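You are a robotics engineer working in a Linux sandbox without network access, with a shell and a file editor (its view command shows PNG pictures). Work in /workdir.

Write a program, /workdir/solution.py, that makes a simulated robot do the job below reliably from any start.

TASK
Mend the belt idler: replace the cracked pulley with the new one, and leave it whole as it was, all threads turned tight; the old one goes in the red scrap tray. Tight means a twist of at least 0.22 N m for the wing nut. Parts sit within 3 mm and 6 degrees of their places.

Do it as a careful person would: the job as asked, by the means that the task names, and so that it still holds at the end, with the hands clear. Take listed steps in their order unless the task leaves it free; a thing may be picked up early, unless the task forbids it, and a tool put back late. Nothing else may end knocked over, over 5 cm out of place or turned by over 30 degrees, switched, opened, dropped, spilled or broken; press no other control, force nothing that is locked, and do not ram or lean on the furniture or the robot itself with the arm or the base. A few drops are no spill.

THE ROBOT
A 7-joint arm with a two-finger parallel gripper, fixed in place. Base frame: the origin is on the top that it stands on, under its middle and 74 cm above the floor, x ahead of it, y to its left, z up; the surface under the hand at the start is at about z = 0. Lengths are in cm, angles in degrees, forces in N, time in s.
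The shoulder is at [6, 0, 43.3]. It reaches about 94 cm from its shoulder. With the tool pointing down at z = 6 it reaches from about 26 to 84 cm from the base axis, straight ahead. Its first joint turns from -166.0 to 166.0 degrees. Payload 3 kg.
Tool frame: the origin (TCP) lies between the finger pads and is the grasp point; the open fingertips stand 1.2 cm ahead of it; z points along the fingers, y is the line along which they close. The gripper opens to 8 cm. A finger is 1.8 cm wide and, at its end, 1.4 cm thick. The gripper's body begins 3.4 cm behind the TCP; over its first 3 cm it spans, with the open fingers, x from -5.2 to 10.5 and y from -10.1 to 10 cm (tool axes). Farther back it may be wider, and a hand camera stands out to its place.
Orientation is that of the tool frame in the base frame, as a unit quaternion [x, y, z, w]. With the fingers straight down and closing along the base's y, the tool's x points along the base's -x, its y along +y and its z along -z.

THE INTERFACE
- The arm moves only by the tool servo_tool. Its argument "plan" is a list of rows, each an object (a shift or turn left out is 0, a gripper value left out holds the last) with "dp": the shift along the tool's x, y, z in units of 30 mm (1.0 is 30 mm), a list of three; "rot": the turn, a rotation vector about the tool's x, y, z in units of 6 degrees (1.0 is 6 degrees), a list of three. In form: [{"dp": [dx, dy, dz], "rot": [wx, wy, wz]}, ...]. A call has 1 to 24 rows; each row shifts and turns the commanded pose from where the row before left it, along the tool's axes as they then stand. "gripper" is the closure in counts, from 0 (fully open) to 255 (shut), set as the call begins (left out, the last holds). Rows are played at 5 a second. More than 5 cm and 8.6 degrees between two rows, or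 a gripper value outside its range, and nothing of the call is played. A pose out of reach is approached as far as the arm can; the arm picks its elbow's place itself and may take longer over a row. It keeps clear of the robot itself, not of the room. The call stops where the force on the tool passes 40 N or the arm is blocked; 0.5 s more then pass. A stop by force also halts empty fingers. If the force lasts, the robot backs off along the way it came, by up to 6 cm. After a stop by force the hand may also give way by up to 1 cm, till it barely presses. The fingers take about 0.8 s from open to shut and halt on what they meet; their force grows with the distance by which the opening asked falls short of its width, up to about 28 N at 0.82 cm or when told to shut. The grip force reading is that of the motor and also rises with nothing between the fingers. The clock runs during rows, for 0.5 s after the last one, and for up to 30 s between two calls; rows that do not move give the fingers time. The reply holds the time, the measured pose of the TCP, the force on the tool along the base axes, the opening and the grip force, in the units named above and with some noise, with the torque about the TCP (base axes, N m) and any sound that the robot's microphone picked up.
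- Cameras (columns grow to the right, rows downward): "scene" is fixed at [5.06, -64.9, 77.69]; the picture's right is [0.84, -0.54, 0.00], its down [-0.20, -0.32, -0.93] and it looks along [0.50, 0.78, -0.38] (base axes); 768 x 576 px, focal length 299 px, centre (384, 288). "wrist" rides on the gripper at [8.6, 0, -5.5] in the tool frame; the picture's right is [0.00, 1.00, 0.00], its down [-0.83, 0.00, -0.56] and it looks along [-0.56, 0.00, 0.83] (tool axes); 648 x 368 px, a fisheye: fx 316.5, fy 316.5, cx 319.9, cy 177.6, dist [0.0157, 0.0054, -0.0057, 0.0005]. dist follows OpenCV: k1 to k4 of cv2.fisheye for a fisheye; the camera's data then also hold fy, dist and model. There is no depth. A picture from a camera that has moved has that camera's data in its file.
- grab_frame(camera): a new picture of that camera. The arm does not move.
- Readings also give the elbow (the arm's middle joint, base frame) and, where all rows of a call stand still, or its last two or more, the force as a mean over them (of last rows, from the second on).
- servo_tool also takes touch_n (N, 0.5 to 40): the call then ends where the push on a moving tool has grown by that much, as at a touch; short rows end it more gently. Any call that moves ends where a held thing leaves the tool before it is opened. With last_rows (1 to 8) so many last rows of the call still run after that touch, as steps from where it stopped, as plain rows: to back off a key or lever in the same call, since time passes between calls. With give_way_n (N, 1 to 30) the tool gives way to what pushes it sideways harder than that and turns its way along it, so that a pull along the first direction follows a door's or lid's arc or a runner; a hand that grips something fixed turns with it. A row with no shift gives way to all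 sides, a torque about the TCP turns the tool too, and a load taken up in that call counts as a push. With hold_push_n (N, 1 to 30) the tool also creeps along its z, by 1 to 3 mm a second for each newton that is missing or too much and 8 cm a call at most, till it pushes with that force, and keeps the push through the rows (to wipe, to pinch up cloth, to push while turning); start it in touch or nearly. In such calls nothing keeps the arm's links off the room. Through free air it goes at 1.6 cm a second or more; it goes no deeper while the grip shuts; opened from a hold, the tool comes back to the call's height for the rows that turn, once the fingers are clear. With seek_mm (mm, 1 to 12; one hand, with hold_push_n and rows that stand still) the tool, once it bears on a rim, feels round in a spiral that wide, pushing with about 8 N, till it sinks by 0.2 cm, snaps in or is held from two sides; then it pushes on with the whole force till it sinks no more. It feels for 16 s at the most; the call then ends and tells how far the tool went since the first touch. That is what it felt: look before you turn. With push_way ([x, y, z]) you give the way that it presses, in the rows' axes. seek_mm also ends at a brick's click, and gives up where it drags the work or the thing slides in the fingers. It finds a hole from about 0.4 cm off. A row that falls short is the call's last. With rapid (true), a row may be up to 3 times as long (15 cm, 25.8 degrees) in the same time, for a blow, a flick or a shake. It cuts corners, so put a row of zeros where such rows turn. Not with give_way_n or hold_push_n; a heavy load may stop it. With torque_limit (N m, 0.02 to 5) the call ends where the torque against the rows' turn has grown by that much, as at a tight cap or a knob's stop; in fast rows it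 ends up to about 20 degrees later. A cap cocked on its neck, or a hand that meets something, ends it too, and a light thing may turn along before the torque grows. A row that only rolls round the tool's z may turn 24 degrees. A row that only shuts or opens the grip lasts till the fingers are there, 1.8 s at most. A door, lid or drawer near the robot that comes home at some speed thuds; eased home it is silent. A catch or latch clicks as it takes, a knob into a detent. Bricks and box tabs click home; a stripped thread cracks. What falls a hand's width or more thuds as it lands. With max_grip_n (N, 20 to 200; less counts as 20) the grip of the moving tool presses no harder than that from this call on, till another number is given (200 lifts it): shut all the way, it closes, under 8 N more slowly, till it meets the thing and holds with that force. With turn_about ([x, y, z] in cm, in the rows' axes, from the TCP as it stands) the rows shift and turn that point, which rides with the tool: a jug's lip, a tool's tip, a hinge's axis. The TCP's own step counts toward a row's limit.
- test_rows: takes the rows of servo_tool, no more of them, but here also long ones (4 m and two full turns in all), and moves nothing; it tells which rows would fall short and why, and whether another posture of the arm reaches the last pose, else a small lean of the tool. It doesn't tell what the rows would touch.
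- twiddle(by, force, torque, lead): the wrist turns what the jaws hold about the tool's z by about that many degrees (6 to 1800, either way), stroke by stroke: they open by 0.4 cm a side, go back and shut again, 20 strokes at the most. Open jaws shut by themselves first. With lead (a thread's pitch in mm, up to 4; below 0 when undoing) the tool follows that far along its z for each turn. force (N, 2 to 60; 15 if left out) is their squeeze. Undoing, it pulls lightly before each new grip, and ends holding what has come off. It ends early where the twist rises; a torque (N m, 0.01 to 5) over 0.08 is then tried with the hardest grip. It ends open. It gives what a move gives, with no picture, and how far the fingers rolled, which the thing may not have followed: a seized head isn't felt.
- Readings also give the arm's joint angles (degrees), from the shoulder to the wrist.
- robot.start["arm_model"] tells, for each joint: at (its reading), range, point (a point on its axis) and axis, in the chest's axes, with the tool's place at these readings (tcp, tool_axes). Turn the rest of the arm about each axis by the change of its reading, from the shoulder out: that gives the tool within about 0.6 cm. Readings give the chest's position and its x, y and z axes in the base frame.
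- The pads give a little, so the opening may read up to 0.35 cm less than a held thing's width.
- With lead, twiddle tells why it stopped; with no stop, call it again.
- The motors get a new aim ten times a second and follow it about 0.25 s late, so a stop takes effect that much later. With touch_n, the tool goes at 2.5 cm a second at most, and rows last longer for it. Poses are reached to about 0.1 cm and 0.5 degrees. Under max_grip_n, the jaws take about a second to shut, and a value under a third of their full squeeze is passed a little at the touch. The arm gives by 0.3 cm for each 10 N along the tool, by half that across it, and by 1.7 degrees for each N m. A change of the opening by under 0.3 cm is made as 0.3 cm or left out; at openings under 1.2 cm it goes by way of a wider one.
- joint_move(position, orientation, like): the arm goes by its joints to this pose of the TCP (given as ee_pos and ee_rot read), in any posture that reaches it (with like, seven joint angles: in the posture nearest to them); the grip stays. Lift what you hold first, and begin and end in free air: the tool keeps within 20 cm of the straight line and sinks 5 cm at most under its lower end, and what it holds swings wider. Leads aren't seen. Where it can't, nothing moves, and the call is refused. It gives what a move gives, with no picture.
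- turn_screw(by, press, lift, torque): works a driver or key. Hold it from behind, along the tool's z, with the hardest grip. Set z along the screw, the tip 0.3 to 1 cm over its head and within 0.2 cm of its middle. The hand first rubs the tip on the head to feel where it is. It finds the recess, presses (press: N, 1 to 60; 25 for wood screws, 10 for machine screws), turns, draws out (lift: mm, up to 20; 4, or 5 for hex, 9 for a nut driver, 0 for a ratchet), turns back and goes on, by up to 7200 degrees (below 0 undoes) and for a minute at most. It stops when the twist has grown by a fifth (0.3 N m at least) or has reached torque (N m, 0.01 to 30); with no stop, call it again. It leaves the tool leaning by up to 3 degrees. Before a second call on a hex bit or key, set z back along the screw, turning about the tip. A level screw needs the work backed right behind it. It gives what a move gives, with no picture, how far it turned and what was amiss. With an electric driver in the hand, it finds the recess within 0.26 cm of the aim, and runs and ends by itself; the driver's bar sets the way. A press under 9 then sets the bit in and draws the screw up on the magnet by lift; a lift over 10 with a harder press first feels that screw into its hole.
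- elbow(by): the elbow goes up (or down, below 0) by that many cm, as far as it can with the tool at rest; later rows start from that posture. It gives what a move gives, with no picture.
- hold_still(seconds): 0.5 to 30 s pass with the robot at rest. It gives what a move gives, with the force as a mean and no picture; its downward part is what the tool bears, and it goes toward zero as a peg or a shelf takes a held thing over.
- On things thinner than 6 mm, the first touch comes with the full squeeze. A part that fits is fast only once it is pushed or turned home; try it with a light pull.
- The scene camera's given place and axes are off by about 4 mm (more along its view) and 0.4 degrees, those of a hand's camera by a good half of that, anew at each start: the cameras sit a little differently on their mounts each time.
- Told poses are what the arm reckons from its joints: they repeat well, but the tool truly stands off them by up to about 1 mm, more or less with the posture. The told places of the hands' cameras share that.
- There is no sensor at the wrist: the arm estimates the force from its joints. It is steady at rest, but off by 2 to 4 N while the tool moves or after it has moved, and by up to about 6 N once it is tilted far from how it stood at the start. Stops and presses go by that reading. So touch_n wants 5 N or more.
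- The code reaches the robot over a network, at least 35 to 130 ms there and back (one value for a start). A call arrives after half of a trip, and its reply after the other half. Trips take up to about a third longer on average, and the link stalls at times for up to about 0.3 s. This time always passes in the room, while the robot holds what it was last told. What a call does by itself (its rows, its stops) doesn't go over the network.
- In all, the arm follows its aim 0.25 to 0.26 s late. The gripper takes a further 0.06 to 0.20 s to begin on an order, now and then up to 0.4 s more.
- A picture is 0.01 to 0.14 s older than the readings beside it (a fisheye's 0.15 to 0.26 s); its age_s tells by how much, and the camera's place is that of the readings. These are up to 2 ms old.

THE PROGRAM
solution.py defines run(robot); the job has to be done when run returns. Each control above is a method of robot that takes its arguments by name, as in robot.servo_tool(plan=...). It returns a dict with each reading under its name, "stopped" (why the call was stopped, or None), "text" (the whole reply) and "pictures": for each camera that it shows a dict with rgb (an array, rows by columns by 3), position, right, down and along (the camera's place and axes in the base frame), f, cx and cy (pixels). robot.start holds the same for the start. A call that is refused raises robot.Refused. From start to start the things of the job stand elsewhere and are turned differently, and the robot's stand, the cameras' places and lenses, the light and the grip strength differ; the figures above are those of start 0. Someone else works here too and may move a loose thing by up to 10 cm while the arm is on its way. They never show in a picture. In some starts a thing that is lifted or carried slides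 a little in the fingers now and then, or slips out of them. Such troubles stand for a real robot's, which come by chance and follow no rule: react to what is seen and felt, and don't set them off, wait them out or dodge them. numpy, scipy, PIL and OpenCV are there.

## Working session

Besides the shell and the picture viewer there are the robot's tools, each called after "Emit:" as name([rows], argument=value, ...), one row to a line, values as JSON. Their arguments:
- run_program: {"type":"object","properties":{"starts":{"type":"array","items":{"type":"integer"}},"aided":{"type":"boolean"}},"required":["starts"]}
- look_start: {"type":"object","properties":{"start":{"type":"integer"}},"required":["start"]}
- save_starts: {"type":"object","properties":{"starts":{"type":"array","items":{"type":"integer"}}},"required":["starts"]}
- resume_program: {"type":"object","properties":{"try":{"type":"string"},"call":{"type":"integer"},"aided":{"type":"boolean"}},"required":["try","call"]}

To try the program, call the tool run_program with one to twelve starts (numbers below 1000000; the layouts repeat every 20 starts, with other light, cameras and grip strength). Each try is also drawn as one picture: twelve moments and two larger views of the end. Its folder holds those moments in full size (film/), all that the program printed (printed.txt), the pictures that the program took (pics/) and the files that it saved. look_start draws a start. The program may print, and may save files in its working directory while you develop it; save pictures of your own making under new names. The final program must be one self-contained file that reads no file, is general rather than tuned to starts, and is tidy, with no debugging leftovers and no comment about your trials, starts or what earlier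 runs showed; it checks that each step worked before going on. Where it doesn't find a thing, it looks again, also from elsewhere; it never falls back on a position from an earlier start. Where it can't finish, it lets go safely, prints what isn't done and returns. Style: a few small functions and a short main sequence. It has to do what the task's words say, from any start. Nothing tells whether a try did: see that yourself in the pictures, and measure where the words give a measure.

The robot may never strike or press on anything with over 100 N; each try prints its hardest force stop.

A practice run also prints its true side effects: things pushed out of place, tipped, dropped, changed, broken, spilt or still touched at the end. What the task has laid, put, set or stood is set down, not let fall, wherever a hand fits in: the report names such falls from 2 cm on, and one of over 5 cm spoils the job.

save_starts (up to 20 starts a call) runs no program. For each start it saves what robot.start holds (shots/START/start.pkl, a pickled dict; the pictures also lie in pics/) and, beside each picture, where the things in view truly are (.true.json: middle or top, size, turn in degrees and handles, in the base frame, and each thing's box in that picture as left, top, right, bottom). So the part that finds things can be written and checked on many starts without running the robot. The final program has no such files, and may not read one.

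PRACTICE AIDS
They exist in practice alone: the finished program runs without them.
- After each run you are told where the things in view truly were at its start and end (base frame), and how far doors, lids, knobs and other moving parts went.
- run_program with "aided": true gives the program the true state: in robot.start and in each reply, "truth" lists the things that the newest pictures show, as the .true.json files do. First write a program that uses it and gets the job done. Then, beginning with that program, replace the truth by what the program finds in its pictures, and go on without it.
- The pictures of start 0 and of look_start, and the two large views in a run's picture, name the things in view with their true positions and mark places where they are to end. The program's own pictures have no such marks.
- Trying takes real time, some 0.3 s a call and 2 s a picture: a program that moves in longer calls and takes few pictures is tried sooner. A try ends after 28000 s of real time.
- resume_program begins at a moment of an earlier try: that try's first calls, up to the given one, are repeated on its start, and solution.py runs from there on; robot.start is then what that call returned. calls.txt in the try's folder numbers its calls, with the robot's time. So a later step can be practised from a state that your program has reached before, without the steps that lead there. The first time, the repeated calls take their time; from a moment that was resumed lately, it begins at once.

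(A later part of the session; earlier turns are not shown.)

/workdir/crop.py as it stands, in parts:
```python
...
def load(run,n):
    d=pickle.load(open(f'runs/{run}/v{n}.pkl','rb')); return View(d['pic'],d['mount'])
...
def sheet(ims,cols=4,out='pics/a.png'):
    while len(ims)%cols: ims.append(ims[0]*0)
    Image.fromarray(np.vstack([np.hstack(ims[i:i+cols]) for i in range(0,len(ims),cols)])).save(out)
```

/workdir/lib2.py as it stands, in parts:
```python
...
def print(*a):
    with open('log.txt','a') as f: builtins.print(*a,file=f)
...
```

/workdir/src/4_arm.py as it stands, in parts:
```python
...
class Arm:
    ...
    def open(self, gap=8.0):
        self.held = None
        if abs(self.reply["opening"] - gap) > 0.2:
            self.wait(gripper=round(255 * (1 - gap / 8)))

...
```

```bash
cd /workdir && sed -n 120,230p runs/052_start140/log.txt | cut -c1-210; ls runs/052_start140 | head -20; cat runs/052_start140/printed.txt
```

```text
> put_on_stud() #266
 !! DROP collar [59.62 22.87 10.94]
 !! put_on_stud Slip the collar slipped out of the fingers
> find(collar) #269
 = spot_on_stud(v26,collar) -> None
 = search(v26,collar,[56.53, 20.95, 1.8],14,0) -> (0.64,[62.65, 23.84, 0.0])
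 = search(v26,collar,[56.53, 20.95, 1.8],14,1.80) -> (0.62,[61.11, 23.54, 1.8])
 = search(v26,collar,[62.65, 23.84, 0.0],2.50,1.80) -> (0.62,[61.11, 23.53, 1.8])
= find -> ([61.11, 23.53, 1.8],v26)
> pick_up(collar,[61.11, 23.53, 1.8],v26) #274
 = best_pose(collar,([61.11, 23.53, 1.8]),5.00,((0,0,0.00))) -> [61.11, 23.53, 3.2, 15.0, 15.0]
 = search(v27,collar,[61.11, 23.53, 1.8],1.50,1.80) -> (0.91,[61.1, 23.56, 1.8])
 . servo {'touch_n': 7} t 415.5 [61.08, 23.49, 3.28] F [1.0, -0.3, 0.8] T 0.06 op 4.95 j3 -10.6  ['stopped in row 18: the force on the tool changed by as much ']
 . servo {'gripper': 255} t 418.6 [61.14, 23.62, 3.24] F [-0.5, 0.2, 3.2] T 0.03 op 2.26 j3 -10.5  []
> put_on_stud() #288
 !! DROP collar [58.05 21.9  11.03]
 !! put_on_stud Slip the collar slipped out of the fingers
> find(collar) #291
 = spot_on_stud(v28,collar) -> None
 = search(v28,collar,[56.55, 21.02, 1.8],14,0) -> (0.54,[63.8, 22.98, 0.0])
 = search(v28,collar,[56.55, 21.02, 1.8],14,1.80) -> (0.59,[62.11, 22.8, 1.8])
= find -> ([62.11, 22.8, 1.8],v28)
> pick_up(collar,[62.11, 22.8, 1.8],v28) #296
 = best_pose(collar,([62.11, 22.8, 1.8]),5.00,((0,0,0.00))) -> [62.11, 22.8, 3.2, 210.0, -15.0]
 = search(v29,collar,[62.11, 22.8, 1.8],1.50,1.80) -> (0.06,[63.38, 24.04, 1.8])
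 !! pick_up Trouble the collar has moved
> find(collar) #303
 = best_pose(collar,([62.11, 22.8, 1.8]),5.00,((0,0,0.00))) -> [62.11, 22.8, 3.2, 210.0, -15.0]
 = search(v30,collar,[62.11, 22.8, 1.8],14,0) -> (0.61,[49.94, 18.84, 0.0])
 = search(v30,collar,[62.11, 22.8, 1.8],14,1.80) -> (0.63,[52.54, 19.94, 1.8])
 > lay_flat(collar,v30,[62.11, 22.8, 1.8],14) #309
  = match_shape(v30,[62.11, 22.8, 1.8],1.20) -> (0.49,[53.11, 20.1],10)
  = search_askew(v30,collar,[62.11, 22.8, 1.8],14) -> (0.86,[56.91, 21.85, 5.4],-39.60,2.45)
 = lay_flat -> False
 = spot_on_stud(v31,collar) -> None
 = search(v31,collar,[56.52, 20.99],14,0) -> (0.60,[63.79, 22.75, 0.0])
 = search(v31,collar,[56.52, 20.99],14,1.80) -> (0.57,[62.04, 22.83, 1.8])
= find -> ([63.79, 22.75, 0.0],v31)
> pick_up(collar,[63.79, 22.75, 0.0],v31) #315
 = best_pose(collar,([63.79, 22.75, 0.0]),5.00,((0,0,0.00))) -> [63.79, 22.75, 1.4, 180.0, -15.0]
 = search(v32,collar,[63.79, 22.75, 0.0],1.50,0.00) -> (0.09,[63.84, 20.88, 0.0])
 !! pick_up Trouble the collar has moved
> find(collar) #322
 = best_pose(collar,([63.79, 22.75, 0.0]),5.00,((0,0,0.00))) -> [63.79, 22.75, 1.4, 180.0, -15.0]
 = search(v33,collar,[63.79, 22.75, 0.0],14,0) -> (0.31,[51.35, 22.22, 0.0])
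 = search(v33,collar,[63.79, 22.75, 0.0],14,1.80) -> (0.70,[51.16, 22.39, 1.8])
= find -> ([51.16, 22.39, 1.8],v33)
> pick_up(collar,[51.16, 22.39, 1.8],v33) #328
 = best_pose(collar,([51.16, 22.39, 1.8]),5.00,((0,0,0.00))) -> [51.16, 22.39, 3.2, 165.0, 0.0]
 = search(v34,collar,[51.16, 22.39, 1.8],1.50,1.80) -> (0.10,[51.32, 22.24, 1.8])
 !! pick_up Trouble the collar has moved
> find(collar) #333
 = best_pose(collar,([51.16, 22.39, 1.8]),5.00,((0,0,0.00))) -> [51.16, 22.39, 3.2, 165.0, 0.0]
 = search(v35,collar,[51.16, 22.39, 1.8],14,0) -> (0.36,[57.47, 23.62, 0.0])
 = search(v35,collar,[51.16, 22.39, 1.8],14,1.80) -> (0.34,[57.76, 23.17, 1.8])
 > lay_flat(collar,v35,[51.16, 22.39, 1.8],14) #339
  = match_shape(v35,[51.16, 22.39, 1.8],1.20) -> (0.56,[57.46, 24.69],100)
  = search_askew(v35,collar,[51.16, 22.39, 1.8],14) -> (0.91,[58.33, 22.56, 6.16],-85.45,12.16)
  = best_pose(collar,([58.33, 22.56, 5.06]),5.00,((-85.45,0,-4.05))) -> [58.33, 22.56, 6.46, 45.0, 15.0]
  . servo {'gripper': 255} t 496.6 [58.59, 23.0, 6.56] F [8.3, 10.9, 0.4] T -0.12 op 3.7 j3 -2.6  []
  > set_down(arr,((0,15.00,0.00))) #352
   = best_pose(collar,arr,5.00,((0,15.00,0.00))) -> [70.02, 26.99, 1.4, 60.0, 15.0]
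   . servo {} t 498.1 [58.65, 23.25, 7.74] F [5.6, 6.6, -6.3] T -0.19 op 2.83 j3 -2.4  ['stopped in row 4: the force on the tool passed its limit at ']
   !! set_down Trouble the hand did not get there (stopped in row 4: the force on the tool passed its limit at 48 N (the readings are from after the stop); the commanded pose is now the measured one)
  !! lay_flat Trouble the hand did not get there (stopped in row 4: the force on the tool passed its limit at 48 N (the readings are from after the stop); the commanded pose is now the measured one)
 !! find Trouble the hand did not get there (stopped in row 4: the force on the tool passed its limit at 48 N (the readings are from after the stop); the commanded pose is now the measured one)
> set_down(arr) #354
 = best_pose(collar,arr,4.13,((0,15.00,0.00))) -> [69.52, 26.99, 1.4, 75.0, 15.0]
 . servo {} t 498.8 [59.02, 23.67, 7.93] F [4.2, 6.5, -4.0] T -0.04 op 0.0 j3 -2.3  ['stopped in row 1: the force on the tool passed its limit at ']
 !! set_down Slip the collar slipped out of the fingers
> find(collar) #356
 = best_pose(collar,([59.02, 23.67, 1.8]),5.00,((0,0,0.00))) -> [59.02, 23.67, 3.2, 45.0, 15.0]
 = search(v36,collar,[59.02, 23.67, 1.8],14,0) -> (0.47,[59.82, 24.08, 0.0])
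 = search(v36,collar,[59.02, 23.67, 1.8],14,1.80) -> (0.50,[59.31, 23.32, 1.8])
 > lay_flat(collar,v36,[59.02, 23.67, 1.8],14) #363
  = match_shape(v36,[59.02, 23.67, 1.8],1.20) -> (0.58,[59.02, 22.97],50)
  = search_askew(v36,collar,[59.02, 23.67, 1.8],14) -> (0.93,[58.5, 22.63, 5.2],-144.93,9.00)
  = best_pose(collar,([58.5, 22.63, 4.1]),5.00,((-144.93,0,-3.00))) -> [58.5, 22.63, 5.5, 35.07, 0.0]
  . servo {'gripper': 255} t 525.2 [59.09, 22.92, 5.82] F [16.2, 6.3, -0.3] T 0.1 op 2.08 j3 -0.8  []
  > set_down(arr,((0,0.00,0.00))) #379
   = best_pose(collar,arr,3.38,((0,0.00,0.00))) -> [69.52, 26.99, 1.4, 75.0, 0.0]
   . servo {} t 526.4 [59.11, 22.99, 6.11] F [1.2, 2.8, -0.5] T -0.04 op 2.07 j3 -0.3  ['stopped in row 3: the force on the tool passed its limit at ']
   !! set_down Trouble the hand did not get there (stopped in row 3: the force on the tool passed its limit at 60 N (the readings are from after the stop); the commanded pose is now the measured one)
  !! lay_flat Trouble the hand did not get there (stopped in row 3: the force on the tool passed its limit at 60 N (the readings are from after the stop); the commanded pose is now the measured one)
 !! find Trouble the hand did not get there (stopped in row 3: the force on the tool passed its limit at 60 N (the readings are from after the stop); the commanded pose is now the measured one)
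> set_down(arr) #381
 = best_pose(collar,arr,3.37,((0,0.00,0.00))) -> [69.52, 26.99, 1.4, 75.0, 0.0]
 . servo {'touch_n': 7} t 537.5 [69.47, 26.94, 1.24] F [0.0, 0.0, -1.6] T -0.06 op 2.07 j3 6.9  ['stopped in row 3: the force on the tool changed by as much a']
> find(collar) #388
 = best_pose(collar,([69.52, 26.99, 0.0]),5.00,((0,0,0.00))) -> [69.52, 26.99, 1.4, 75.0, 0.0]
 = search(v37,collar,[69.52, 26.99, 0.0],14,0) -> (0.93,[69.05, 25.97, 0.0])
 = search(v37,collar,[69.52, 26.99, 0.0],14,1.80) -> (0.76,[68.84, 25.19, 1.8])
= find -> ([69.05, 25.97, 0.0],v37)
> pick_up(collar,[69.05, 25.97, 0.0],v37) #395
 = best_pose(collar,([69.05, 25.97, 0.0]),5.00,((0,0,0.00))) -> [69.05, 25.97, 1.4, 165.0, 0.0]
 = search(v38,collar,[69.05, 25.97, 0.0],1.50,0.00) -> (0.91,[69.09, 26.02, 0.0])
 . servo {'gripper': 255} t 566.6 [69.07, 26.03, 1.41] F [0.8, -0.4, -2.4] T 0.01 op 2.29 j3 21.0  []
> put_on_stud() #413
 . servo {'touch_n': 7} t 581.8 [56.6, 21.01, 7.45] F [2.2, 0.0, 0.1] T 0.12 op 2.29 j3 -5.2  ['stopped in row 4: the force on the tool changed by as much a']
> find(collar) #420
 = spot_on_stud(v39,collar) -> [56.52, 20.99, 6.0]
= find -> ([56.52, 20.99, 6.0],v39)
> find(wing nut) #426
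 = best_pose(wing nut,([56.08, 9.58, 0.0]),5.80,((0,0,0.00))) -> [56.08, 9.58, 1.4, 75.0, 0.0]
 = search(v40,wing nut,[56.08, 9.58, 0.0],14,0) -> (0.70,[56.06, 9.54, 0.0])
 = search(v40,wing nut,[56.08, 9.58, 0.0],14,1.80) -> (0.70,[55.79, 8.65, 1.8])
 = wings(v40,[56.06, 9.54, 0.0]) -> (0.33,69)
 > stand_up(v40,[56.06, 9.54, 0.0]) #431
  = search_fallen(v40,[56.06, 9.54, 0.0],2,0) -> (0.42,[54.91, 9.84, 0.0],346.55,90)
 = stand_up -> False
= find -> ([56.06, 9.54, 0.0],v40)
calls.txt
film
film.png
log.txt
pics
printed.txt
solution.py
v1.pkl
v10.pkl
v11.pkl
v12.pkl
v13.pkl
v14.pkl
v15.pkl
v16.pkl
v17.pkl
v18.pkl
v19.pkl
v2.pkl
v20.pkl
```

```bash
cd /workdir && sed -n 84,135p runs/052_start144/log.txt | cut -c1-210; cat crop.py
```

```text
 = search(v17,wing nut,[55.86, 25.84, 1.8],1.50,1.80) -> (0.39,[55.92, 25.84, 1.8])
 . servo {'gripper': 255} t 272.1 [56.0, 25.77, 3.26] F [3.1, 0.9, -0.7] T -0.12 op 1.61 j3 -31.5  []
> set_down(arr) #184
 = best_pose(wing nut,arr,2.91,((0,15.00,0.00))) -> [54.49, 13.5, 1.4, -30.0, 15.0]
 !! DROP wing nut [55.01 18.81  8.06]
 !! set_down Slip the wing nut slipped out of the fingers
> find(wing nut) #188
 = best_pose(wing nut,([54.65, 15.25, 0.0]),5.80,((0,0,0.00))) -> [54.65, 15.25, 1.4, 120.0, 0.0]
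 = search(v18,wing nut,[54.65, 15.25, 0.0],14,0) -> (0.65,[45.44, 16.6, 0.0])
 = search(v18,wing nut,[54.65, 15.25, 0.0],14,1.80) -> (0.68,[46.81, 15.69, 1.8])
 = search(v18,wing nut,[46.81, 15.69, 1.8],2.50,0) -> (0.64,[45.44, 16.6, 0.0])
 = wings(v18,[45.44, 16.6, 0.0]) -> (0.00,72)
 > stand_up(v18,[54.65, 15.25, 0.0]) #194
  = search_fallen(v18,[54.65, 15.25, 0.0],2,0) -> (0.96,[51.52, 16.97, 0.0],258.05,117)
  = best_pose(wing nut,([51.48, 16.77, 0.15]),5.80,((438.05,-20,-12))) -> [51.48, 16.77, 1.55, 45.0, -15.0]
  . servo {'touch_n': 7} t 300.0 [51.5, 16.75, 3.03] F [0.2, 1.9, -0.1] T 0.01 op 5.81 j3 4.0  ['stopped in row 19: the force on the tool changed by as much ']
  . servo {'touch_n': 7} t 301.2 [51.5, 16.74, 2.99] F [0.1, 0.7, 1.7] T -0.05 op 5.81 j3 5.2  ['stopped in row 3: the force on the tool changed by as much a']
 = stand_up -> False
 = spot_on_stud(v19,wing nut) -> None
 = search(v19,wing nut,[51.49, 26.0],14,0) -> (0.69,[46.35, 15.89, 0.0])
 = search(v19,wing nut,[51.49, 26.0],14,1.80) -> (0.73,[46.02, 16.91, 1.8])
 = search(v19,wing nut,[46.02, 16.91, 1.8],2.50,0) -> (0.69,[46.35, 15.89, 0.0])
 = wings(v19,[46.35, 15.89, 0.0]) -> (-0.02,27)
 . elbow {'by': 20} t 311.9 [51.51, 26.08, 12.93] F [0.4, 0.1, 0.4] T -0.15 op 7.99 j3 -20.0  ['out of reach, approached as far as the arm can: row 1']
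 . elbow {'by': 20} t 313.0 [51.53, 26.04, 12.92] F [1.5, -0.3, 0.2] T 0.0 op 7.99 j3 -9.0  ['out of reach, approached as far as the arm can: row 1']
 . joint {} t 317.9 [52.96, 20.44, 33.38] F [0.2, 0.4, -0.8] T -0.14 op 7.99 j3 -10.0 [40.3, 4.7, -10.0, 128.3, -28.7, 56.5, -59.2] []
 = search_fallen(v20,[54.65, 15.25, 0.0],13,0) -> (0.89,[51.6, 16.98, 0.0],256.74,117)
 = best_pose(wing nut,([51.6, 16.98, 0.0]),5.80,((0,0,0.00))) -> [51.6, 16.98, 1.4, 135.0, -15.0]
 . joint {} t 322.1 [51.6, 17.01, 33.05] F [1.5, 1.6, -0.6] T -0.05 op 7.99 j3 -12.9 [29.4, 1.2, -12.9, 132.0, 16.4, 55.3, -129.0] []
 = search(v21,wing nut,[51.6, 16.98, 0.0],3,0) -> (0.35,[48.36, 17.11, 0.0])
 = search(v21,wing nut,[51.6, 16.98, 0.0],3,1.80) -> (0.31,[49.65, 16.17, 1.8])
 > stand_up(v21,[51.6, 16.98, 0.0]) #225
  = search_fallen(v21,[51.6, 16.98, 0.0],2,0) -> (0.93,[51.41, 16.99, 0.0],259.49,117)
  = best_pose(wing nut,([51.37, 16.79, 0.15]),5.80,((439.49,-20,-12))) -> [51.37, 16.79, 1.55, 210.0, 15.0]
  . servo {'touch_n': 7} t 348.4 [51.36, 16.76, 3.21] F [1.8, 0.5, 0.9] T 0.12 op 5.81 j3 3.2  ['stopped in row 18: the force on the tool changed by as much ']
  . servo {'touch_n': 7} t 349.5 [51.36, 16.75, 3.2] F [1.8, 0.0, 0.2] T 0.16 op 5.81 j3 3.2  ['stopped in row 3: the force on the tool changed by as much a']
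 = stand_up -> False
 . joint {} t 356.2 [49.32, 16.45, 33.32] F [1.9, 1.1, -1.1] T -0.01 op 5.81 j3 23.1 [-1.8, -12.5, 23.1, 154.3, -29.0, 18.6, -119.8] []
 = search_fallen(v22,[54.65, 15.25, 0.0],13,0) -> (0.90,[51.54, 17.14, 0.0],255.49,117)
 = search(v22,wing nut,[54.68, 15.34, 41.82],45,0) -> (0.72,[43.69, 28.56, 0.0])
 = best_pose(wing nut,([43.69, 28.56, 0.0]),5.80,((0,0,0.00))) -> [43.69, 28.56, 1.4, 120.0, 0.0]
 . joint {} t 360.4 [43.7, 28.58, 33.04] F [1.2, 0.2, -0.3] T 0.04 op 5.81 j3 2.1 [35.1, -4.3, 2.1, 139.9, -0.1, 44.6, -82.7] []
 = search(v23,wing nut,[43.69, 28.56, 0.0],3,0) -> (0.34,[46.09, 28.79, 0.0])
 = search(v23,wing nut,[43.69, 28.56, 0.0],3,1.80) -> (0.41,[43.01, 29.32, 1.8])
 > stand_up(v23,[43.69, 28.56, 0.0]) #250
  = search_fallen(v23,[43.69, 28.56, 0.0],2,1.80) -> (0.48,[41.66, 30.78, 1.8],254.49,117)
 = stand_up -> False
 . joint {} t 380.1 [57.59, 19.81, 33.33] F [-1.2, -0.3, -1.7] T -0.03 op 7.99 j3 -22.9 [46.0, 20.4, -22.9, 106.0, -6.1, 76.1, -31.8] []
 = search_fallen(v24,[54.65, 15.25, 0.0],13,0) -> (0.90,[51.52, 16.84, 0.0],257.22,117)
 = search(v24,wing nut,[54.67, 15.15, 41.82],45,0) -> (0.93,[46.03, 16.11, 0.0])
 = best_pose(wing nut,([46.03, 16.11, 0.0]),5.80,((0,0,0.00))) -> [46.03, 16.11, 1.4, 60.0, 0.0]
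 . joint {} t 384.3 [46.02, 16.06, 32.99] F [2.2, 1.2, -0.8] T -0.19 op 7.99 j3 0.1 [21.8, -11.3, 0.1, 147.9, 0.1, 43.3, -38.3] []
import sys,pickle,numpy as np,cv2
from PIL import Image
exec(open('src/1_head.py').read()+open('src/2_vision.py').read())
def load(run,n):
    d=pickle.load(open(f'runs/{run}/v{n}.pkl','rb')); return View(d['pic'],d['mount'])
def crop(v,p,h=70,s=3):
    u,w=v.project(np.array(p,float)).astype(int)
    im=cv2.copyMakeBorder(v.picture['rgb'],h,h,h,h,0)[w:w+2*h,u:u+2*h]
    return cv2.resize(im,None,fx=s,fy=s,interpolation=cv2.INTER_CUBIC)
def sheet(ims,cols=4,out='pics/a.png'):
    while len(ims)%cols: ims.append(ims[0]*0)
    Image.fromarray(np.vstack([np.hstack(ims[i:i+cols]) for i in range(0,len(ims),cols)])).save(out)
```

```bash
cd /workdir && python3 -c "
from crop import *
ims=[load('052_start140',n).picture['rgb'] for n in (28,30,35,36)]+[load('052_start144',n).picture['rgb'] for n in (18,21)]
sheet(ims,2)
"; tail -30 runs/052_start140/log.txt | cut -c1-200
```

```text
 = draw_tight -> False
 . servo {'gripper': 255} t 768.0 [56.56, 20.96, 8.71] F [-0.5, -0.5, -0.8] T -0.11 op 1.6 j3 16.7  []
 > draw_tight() #546
  . servo {} t 775.0 [56.55, 20.99, 8.66] F [1.5, 1.3, -0.7] T 0.05 op 1.6 j3 -15.0  []
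 = draw_tight -> False
 . servo {'gripper': 255} t 781.4 [56.55, 20.96, 8.64] F [1.2, 0.9, -3.2] T -0.1 op 1.6 j3 16.4  []
 > draw_tight() #552
  . servo {} t 788.6 [56.54, 20.98, 8.59] F [2.1, 1.8, -4.8] T 0.01 op 1.6 j3 -14.2  []
 = draw_tight -> False
 . servo {'gripper': 255} t 795.8 [56.52, 20.97, 8.63] F [1.3, -0.4, 0.6] T 0.04 op 1.6 j3 16.3  []
 . servo {'torque_limit': 0.45} t 797.5 [56.52, 21.0, 8.63] F [0.2, -0.7, -1.7] T 0.01 op 1.66 j3 10.2  ['stopped in row 5: the torque grew by the amount asked; the c']
 > draw_tight() #558
  . servo {} t 798.2 [56.53, 20.98, 8.63] F [1.8, 0.5, -0.6] T 0.45 op 1.66 j3 10.0  []
  . servo {} t 799.0 [56.53, 20.98, 8.63] F [1.2, 0.2, 0.9] T 0.61 op 1.68 j3 9.6  []
  . servo {} t 799.8 [56.53, 20.98, 8.63] F [1.5, -1.3, -1.7] T 0.59 op 1.69 j3 9.3  []
 = draw_tight -> True
> find(wing nut) #562
 = spot_on_stud(v45,wing nut) -> [56.52, 20.99, 7.2]
= find -> ([56.52, 20.99, 7.2],v45)
> find_tray() #568
 . joint {} t 815.9 [60.36, 14.69, 33.39] F [0.5, 0.5, -1.4] T -0.05 op 8.0 j3 -8.9 [30.2, 12.5, -8.9, 117.9, -26.9, 58.4, -62.3] []
 = match_shape(v46,[61.1, 9.2, 41.82],3) -> (0.95,[76.7, 12.0],155)
> find(cracked pulley) #574
 = best_pose(cracked pulley,([77.52, 11.82, 0.4]),8.00,((0,0,0.00))) -> [77.52, 11.82, 2.4, 105.0, 0.0]
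 . joint {} t 819.1 [75.08, 11.39, 32.97] F [1.4, 0.9, -1.2] T 0.0 op 8.0 j3 0.6 [8.9, 32.1, 0.6, 87.8, -0.3, 59.9, -95.5] []
 = search(v47,cracked pulley,[77.52, 11.82, 0.4],14,0) -> (0.85,[77.56, 11.99, 0.0])
 = search(v47,cracked pulley,[77.52, 11.82, 0.4],14,1.80) -> (0.54,[77.72, 10.94, 1.8])
 = search(v47,cracked pulley,[77.56, 11.99, 0.0],2.50,0.40) -> (0.86,[77.6, 11.77, 0.4])
= find -> ([77.6, 11.77, 0.4],v47)
END 832.7 [ 0.21 -0.08  0.16  0.04  0.18  0.08]
```

View /workdir/pics/a.png

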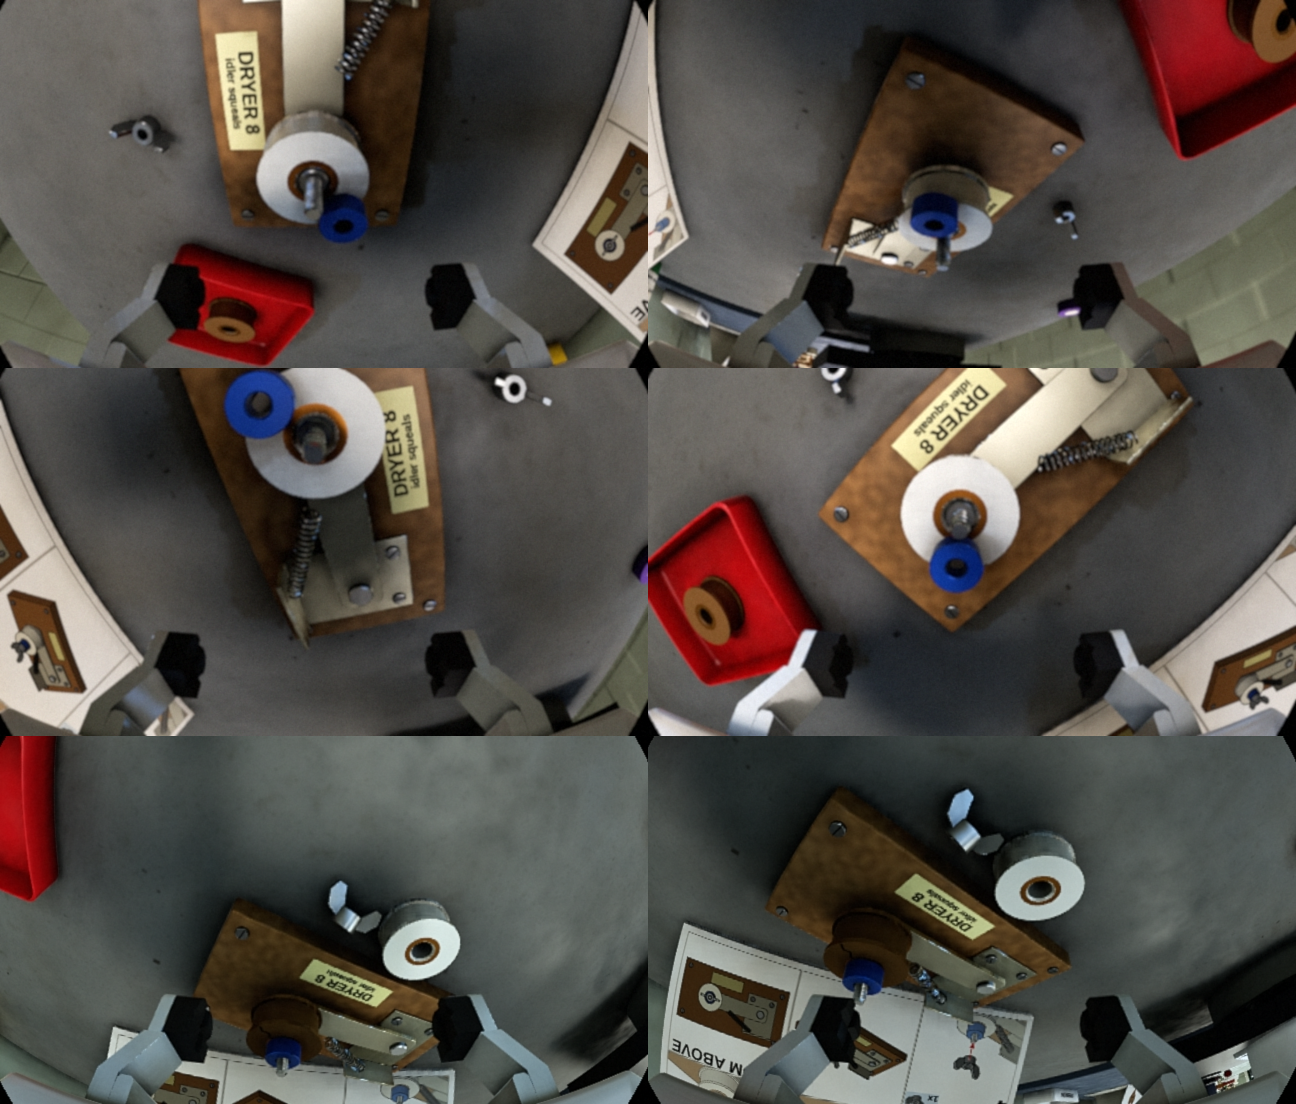

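View /workdir/runs/052_start140/film.png

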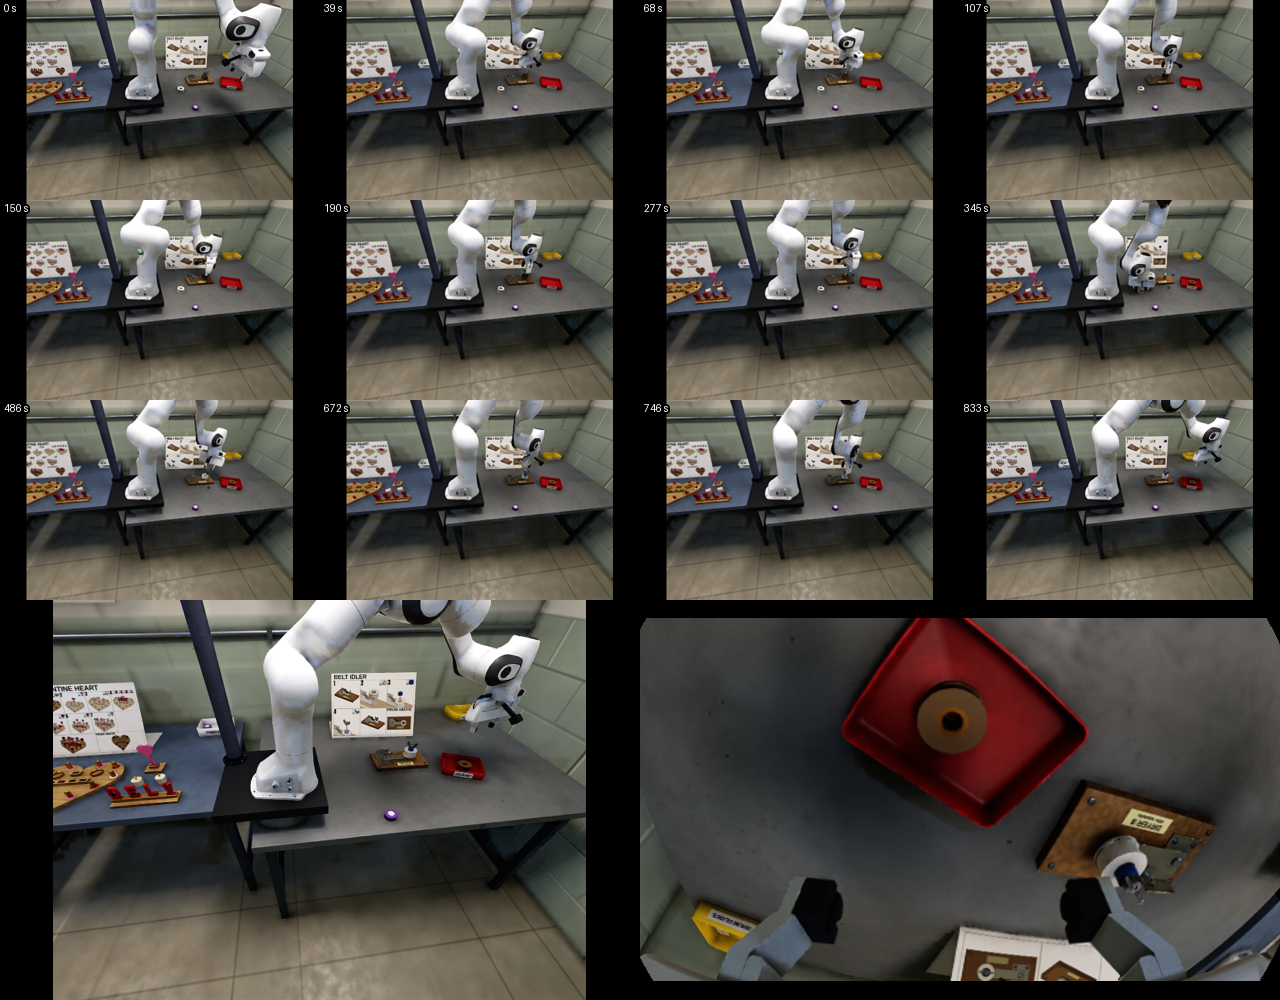

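```bash
cd /workdir && python3 - <<'E'
import pickle,glob,re
fs=sorted(glob.glob('runs/052_start147/v*.pkl'),key=lambda s:int(re.findall(r'v(\d+)',s)[0]))
last=None
for f in fs:
    d=pickle.load(open(f,'rb'))
    for t in d['truth'] or []:
        if 'leaf' in str(t.get('name','')):
            k={a:b for a,b in t.items() if a in('name','middle','top','turn')}
            if k!=last: print(f,k,d['pic']['position'])
            last=k
E
grep -n "servo\|joint" runs/052_start147/log.txt | grep -v "'gripper'" | cut -c1-150 | head -70
```

```text
runs/052_start147/v7.pkl {'name': 'leaflet'} [57.34 14.62 22.47]
2: . joint {} t 2.6 [51.29, 16.77, 43.33] F [-1.1, -1.2, -1.1] T -0.04 op 8.01 j3 17.7 [10.4, -7.9, 17.7, 127.5, -23.6, 68.1, -65.6] []
4: . joint {} t 6.0 [53.8, 15.47, 43.37] F [-0.6, -0.1, 0.0] T -0.07 op 8.01 j3 -14.4 [34.3, 7.4, -14.4, 106.6, -5.1, 90.4, -15.1] []
6: . joint {} t 8.6 [51.09, 17.23, 43.41] F [0.8, -0.4, -1.1] T -0.02 op 8.01 j3 -9.9 [37.1, 0.2, -9.9, 116.2, -15.8, 83.4, -35.6] []
7: . joint {} t 11.4 [46.92, 17.31, 43.38] F [0.3, -0.5, -1.0] T 0.02 op 8.01 j3 19.6 [11.1, -16.8, 19.6, 136.7, -21.6, 63.9, -72.5] []
8: . joint {} t 14.6 [48.92, 15.67, 43.34] F [-0.9, 0.1, -0.5] T 0.01 op 8.01 j3 18.8 [4.9, -24.6, 18.8, 148.6, -16.4, 38.1, -122.7] []
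9: . joint {} t 18.1 [50.9, 12.05, 43.36] F [0.0, 0.8, -0.2] T -0.07 op 8.01 j3 -14.4 [28.3, -25.1, -14.4, 152.1, -5.6, 27.8, -184.1] []
11:  . joint {} t 20.6 [48.98, 12.21, 33.02] F [-1.2, 1.0, -0.1] T -0.02 op 8.01 j3 -0.7 [16.6, -8.6, -0.7, 144.8, -0.3, 44.0, -179.5] []
63: . joint {} t 201.2 [52.05, 13.26, 33.37] F [-2.0, 0.0, -0.9] T 0.06 op 8.01 j3 0.1 [23.2, -0.3, 0.1, 134.3, -29.5, 56.1, -57.5] []
67: . joint {} t 205.3 [62.41, 29.92, 32.96] F [-0.4, -0.7, -1.0] T 0.07 op 8.01 j3 1.3 [26.8, 21.5, 1.3, 104.7, -0.7, 54.1, -76.8] []
75: . joint {} t 223.6 [50.84, 10.33, 33.36] F [-1.0, 1.2, -0.6] T -0.09 op 8.01 j3 26.4 [-12.5, -13.5, 26.4, 155.1, -26.8, 18.2, -121.3] []
79: . joint {} t 230.1 [56.64, -4.15, 32.97] F [-1.0, 0.7, 0.4] T 0.0 op 8.01 j3 12.9 [-17.6, 1.1, 12.9, 133.5, -0.6, 45.5, 26.1] []
85: . joint {} t 248.3 [56.47, 12.06, 33.42] F [0.3, 0.0, -1.5] T -0.02 op 8.01 j3 -12.8 [30.1, 13.8, -12.8, 113.7, -10.7, 74.3, -27.6] []
89: . joint {} t 252.1 [55.92, 16.51, 32.99] F [-0.3, 1.1, -1.3] T -0.01 op 8.01 j3 0.5 [17.8, 3.9, 0.5, 129.8, 0.1, 46.5, -26.9] []
95: . joint {} t 269.8 [53.72, -7.53, 33.36] F [-0.9, 1.9, -1.9] T 0.04 op 8.01 j3 -7.7 [5.9, 0.2, -7.7, 133.7, -29.2, 55.9, -57.7] []
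98: . joint {} t 273.2 [49.19, 15.99, 32.96] F [-0.5, 0.8, -1.2] T -0.01 op 8.01 j3 2.5 [17.8, -6.3, 2.5, 142.4, 0.2, 44.1, -69.9] []
104: . joint {} t 291.7 [51.02, -9.54, 33.38] F [-1.0, 0.9, -1.0] T 0.08 op 8.01 j3 28.7 [-39.6, -13.8, 28.7, 155.2, -25.5, 17.9, -121.9] []
108: . joint {} t 296.7 [76.01, 0.47, 33.0] F [0.7, 0.0, -2.2] T -0.08 op 8.01 j3 -28.7 [29.3, 38.1, -28.7, 85.9, -13.9, 63.2, -77.6] []
114: . joint {} t 316.3 [57.23, -10.51, 33.36] F [0.0, 1.6, -0.8] T -0.07 op 8.01 j3 -14.1 [6.2, 14.6, -14.1, 112.8, -10.1, 74.5, -28.1] []
118: . joint {} t 322.1 [75.82, -5.64, 33.03] F [-1.2, -0.4, -1.4] T 0.05 op 8.01 j3 -54.6 [37.9, 48.6, -54.6, 83.0, 24.8, 68.4, 88.9] []
125: . joint {} t 340.7 [42.44, 31.68, 33.38] F [-0.3, 0.5, -2.0] T 0.08 op 8.01 j3 -3.0 [51.2, 0.1, -3.0, 133.9, -29.7, 55.8, -57.1] []
129: . joint {} t 344.8 [54.07, 20.1, 32.96] F [-1.5, 0.9, -1.8] T -0.02 op 8.01 j3 0.1 [22.5, 3.0, 0.1, 131.0, 0.2, 45.8, -82.4] []
135: . joint {} t 362.7 [42.25, 28.33, 33.38] F [-0.8, 0.6, -1.6] T 0.07 op 8.01 j3 26.2 [12.6, -13.5, 26.2, 155.2, -27.3, 17.8, -121.0] []
139: . joint {} t 368.9 [54.24, -3.86, 33.0] F [0.1, 2.1, -1.3] T -0.04 op 8.01 j3 6.9 [-11.5, -2.8, 6.9, 138.2, 0.5, 44.3, 10.2] []
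166: . joint {} t 420.1 [46.6, 15.93, 33.36] F [0.3, 0.2, -1.5] T -0.06 op 8.01 j3 26.4 [2.8, -7.6, 26.4, 142.2, -26.0, 54.5, -58.6] []
169: . joint {} t 424.3 [54.49, 0.21, 32.98] F [-0.3, 1.0, -0.7] T 0.0 op 8.01 j3 0.0 [0.2, 4.8, 0.0, 126.1, 0.2, 64.0, 0.2] []
179:   . servo {'touch_n': 7} t 470.4 [41.93, 21.77, 1.52] F [-1.3, 0.3, 1.4] T -0.03 op 3.81 j3 10.2  ['stopped in row 24: the force on the tool chan
193: . joint {} t 497.5 [39.3, 26.59, 33.39] F [-0.7, -1.2, -0.5] T 0.04 op 8.01 j3 24.3 [22.3, -9.4, 24.3, 144.2, -25.6, 53.9, -58.5] []
197: . joint {} t 502.3 [62.67, 29.61, 32.95] F [-1.4, 0.1, -0.7] T 0.14 op 8.01 j3 4.1 [23.8, 21.5, 4.1, 104.8, -2.0, 53.7, -136.0] []
205: . joint {} t 520.8 [43.81, 26.1, 33.38] F [-0.8, 0.6, -1.5] T -0.1 op 8.01 j3 22.7 [12.3, -13.3, 22.7, 155.3, -28.8, 17.9, -119.8] []
208: . joint {} t 528.7 [42.35, 21.59, 33.0] F [-1.3, 0.5, 0.6] T 0.02 op 8.01 j3 4.4 [26.5, -12.7, 4.4, 149.3, 1.2, 43.4, 104.9] []
217:   . servo {'touch_n': 7} t 572.2 [42.19, 21.94, 1.88] F [-1.0, 0.9, -1.0] T 0.09 op 4.14 j3 17.3  ['stopped in row 24: the force on the tool chan
236: . servo {'touch_n': 7} t 617.2 [57.62, 3.93, 1.34] F [-0.9, 0.7, -0.5] T 0.06 op 2.32 j3 18.4  ['stopped in row 3: the force on the tool changed 
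244: . joint {} t 632.6 [48.29, 0.74, 33.39] F [0.1, 0.4, -1.1] T -0.01 op 8.01 j3 27.0 [-18.1, -10.3, 27.0, 144.9, -24.5, 53.4, -59.1] []
247: . joint {} t 635.4 [49.14, 12.37, 33.0] F [-0.7, 0.3, -0.7] T 0.02 op 8.01 j3 5.4 [10.6, -8.4, 5.4, 144.6, 0.9, 43.7, -29.5] []
257: . joint {} t 677.8 [48.37, 0.6, 33.4] F [-1.8, 0.2, -1.3] T 0.11 op 8.01 j3 25.2 [-16.4, -9.8, 25.2, 144.5, -24.9, 54.1, -58.7] []
261: . joint {} t 680.9 [44.0, -0.73, 32.98] F [-0.3, 1.2, -0.7] T 0.02 op 8.01 j3 -7.3 [5.8, -20.4, -7.3, 156.7, -3.6, 43.7, -88.3] []
276: . servo {'touch_n': 7} t 734.6 [49.18, 12.38, 5.36] F [-1.1, 0.2, 1.2] T 0.03 op 5.32 j3 -3.5  ['stopped in row 20: the force on the tool changed
299: . servo {'touch_n': 7} t 786.0 [49.16, 12.35, 9.63] F [-0.3, 0.5, 0.4] T 0.07 op 2.27 j3 22.5  ['stopped in row 12: the force on the tool changed
300: . servo {'hold_push_n': 10, 'seek_mm': 5} t 790.2 [49.1, 12.28, 7.43] F [-0.9, 0.8, -0.4] T 0.06 op 2.27 j3 21.7  ['the tool went since the first
319: . servo {'touch_n': 7} t 846.5 [49.15, 12.41, 9.45] F [-1.7, 1.1, 0.6] T 0.0 op 1.62 j3 -4.0  ['stopped in row 13: the force on the tool changed 
320: . servo {'hold_push_n': 10, 'seek_mm': 5} t 852.9 [49.16, 12.42, 9.43] F [-1.7, 1.6, 0.0] T 0.02 op 1.62 j3 -3.5  ['the tool went since the first
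337:  . servo {} t 953.6 [49.09, 12.38, 8.7] F [-3.6, 0.6, -0.7] T 0.14 op 1.62 j3 -14.4  []
341:  . servo {} t 965.1 [49.1, 12.39, 8.61] F [-4.3, 1.5, -0.5] T 0.08 op 1.62 j3 -14.7  []
345:  . servo {} t 977.3 [49.09, 12.39, 8.55] F [0.8, -0.1, -0.4] T -0.06 op 1.62 j3 -14.5  []
348: . servo {'torque_limit': 0.45} t 988.5 [49.12, 12.37, 8.56] F [0.2, -0.1, -1.4] T -0.06 op 1.68 j3 -4.2  ['stopped in row 12: the torque grew by 
350:  . servo {} t 989.3 [49.11, 12.37, 8.56] F [-1.2, -1.0, -0.5] T 0.27 op 1.71 j3 -4.4  []
351:  . servo {} t 990.0 [49.11, 12.37, 8.56] F [-1.0, 0.3, 0.4] T 0.33 op 1.71 j3 -4.6  []
352:  . servo {} t 990.8 [49.11, 12.37, 8.56] F [-0.7, -0.9, -0.5] T 0.33 op 1.71 j3 -5.0  []
353:  . servo {} t 991.6 [49.11, 12.37, 8.56] F [-0.2, -0.2, -0.1] T 0.6 op 1.74 j3 -5.2  []
354:  . servo {} t 992.4 [49.11, 12.37, 8.56] F [-0.3, -1.8, 0.1] T 0.55 op 1.74 j3 -5.5  []
355:  . servo {} t 993.1 [49.11, 12.37, 8.56] F [-0.1, -1.6, 0.1] T 0.69 op 1.74 j3 -5.8  []
356:  . servo {} t 993.9 [49.11, 12.37, 8.56] F [-0.2, -0.3, -0.3] T 0.79 op 1.74 j3 -6.1  []
362: . joint {} t 1007.4 [48.29, 0.41, 33.4] F [-0.7, 0.5, -1.1] T 0.01 op 8.01 j3 24.2 [-15.7, -10.1, 24.2, 145.0, -25.3, 53.6, -58.3] []
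366: . joint {} t 1011.1 [43.95, -2.62, 33.0] F [0.1, 0.8, -0.5] T 0.02 op 8.01 j3 0.2 [-4.1, -20.3, 0.2, 156.7, -0.2, 43.6, -123.8] []
```

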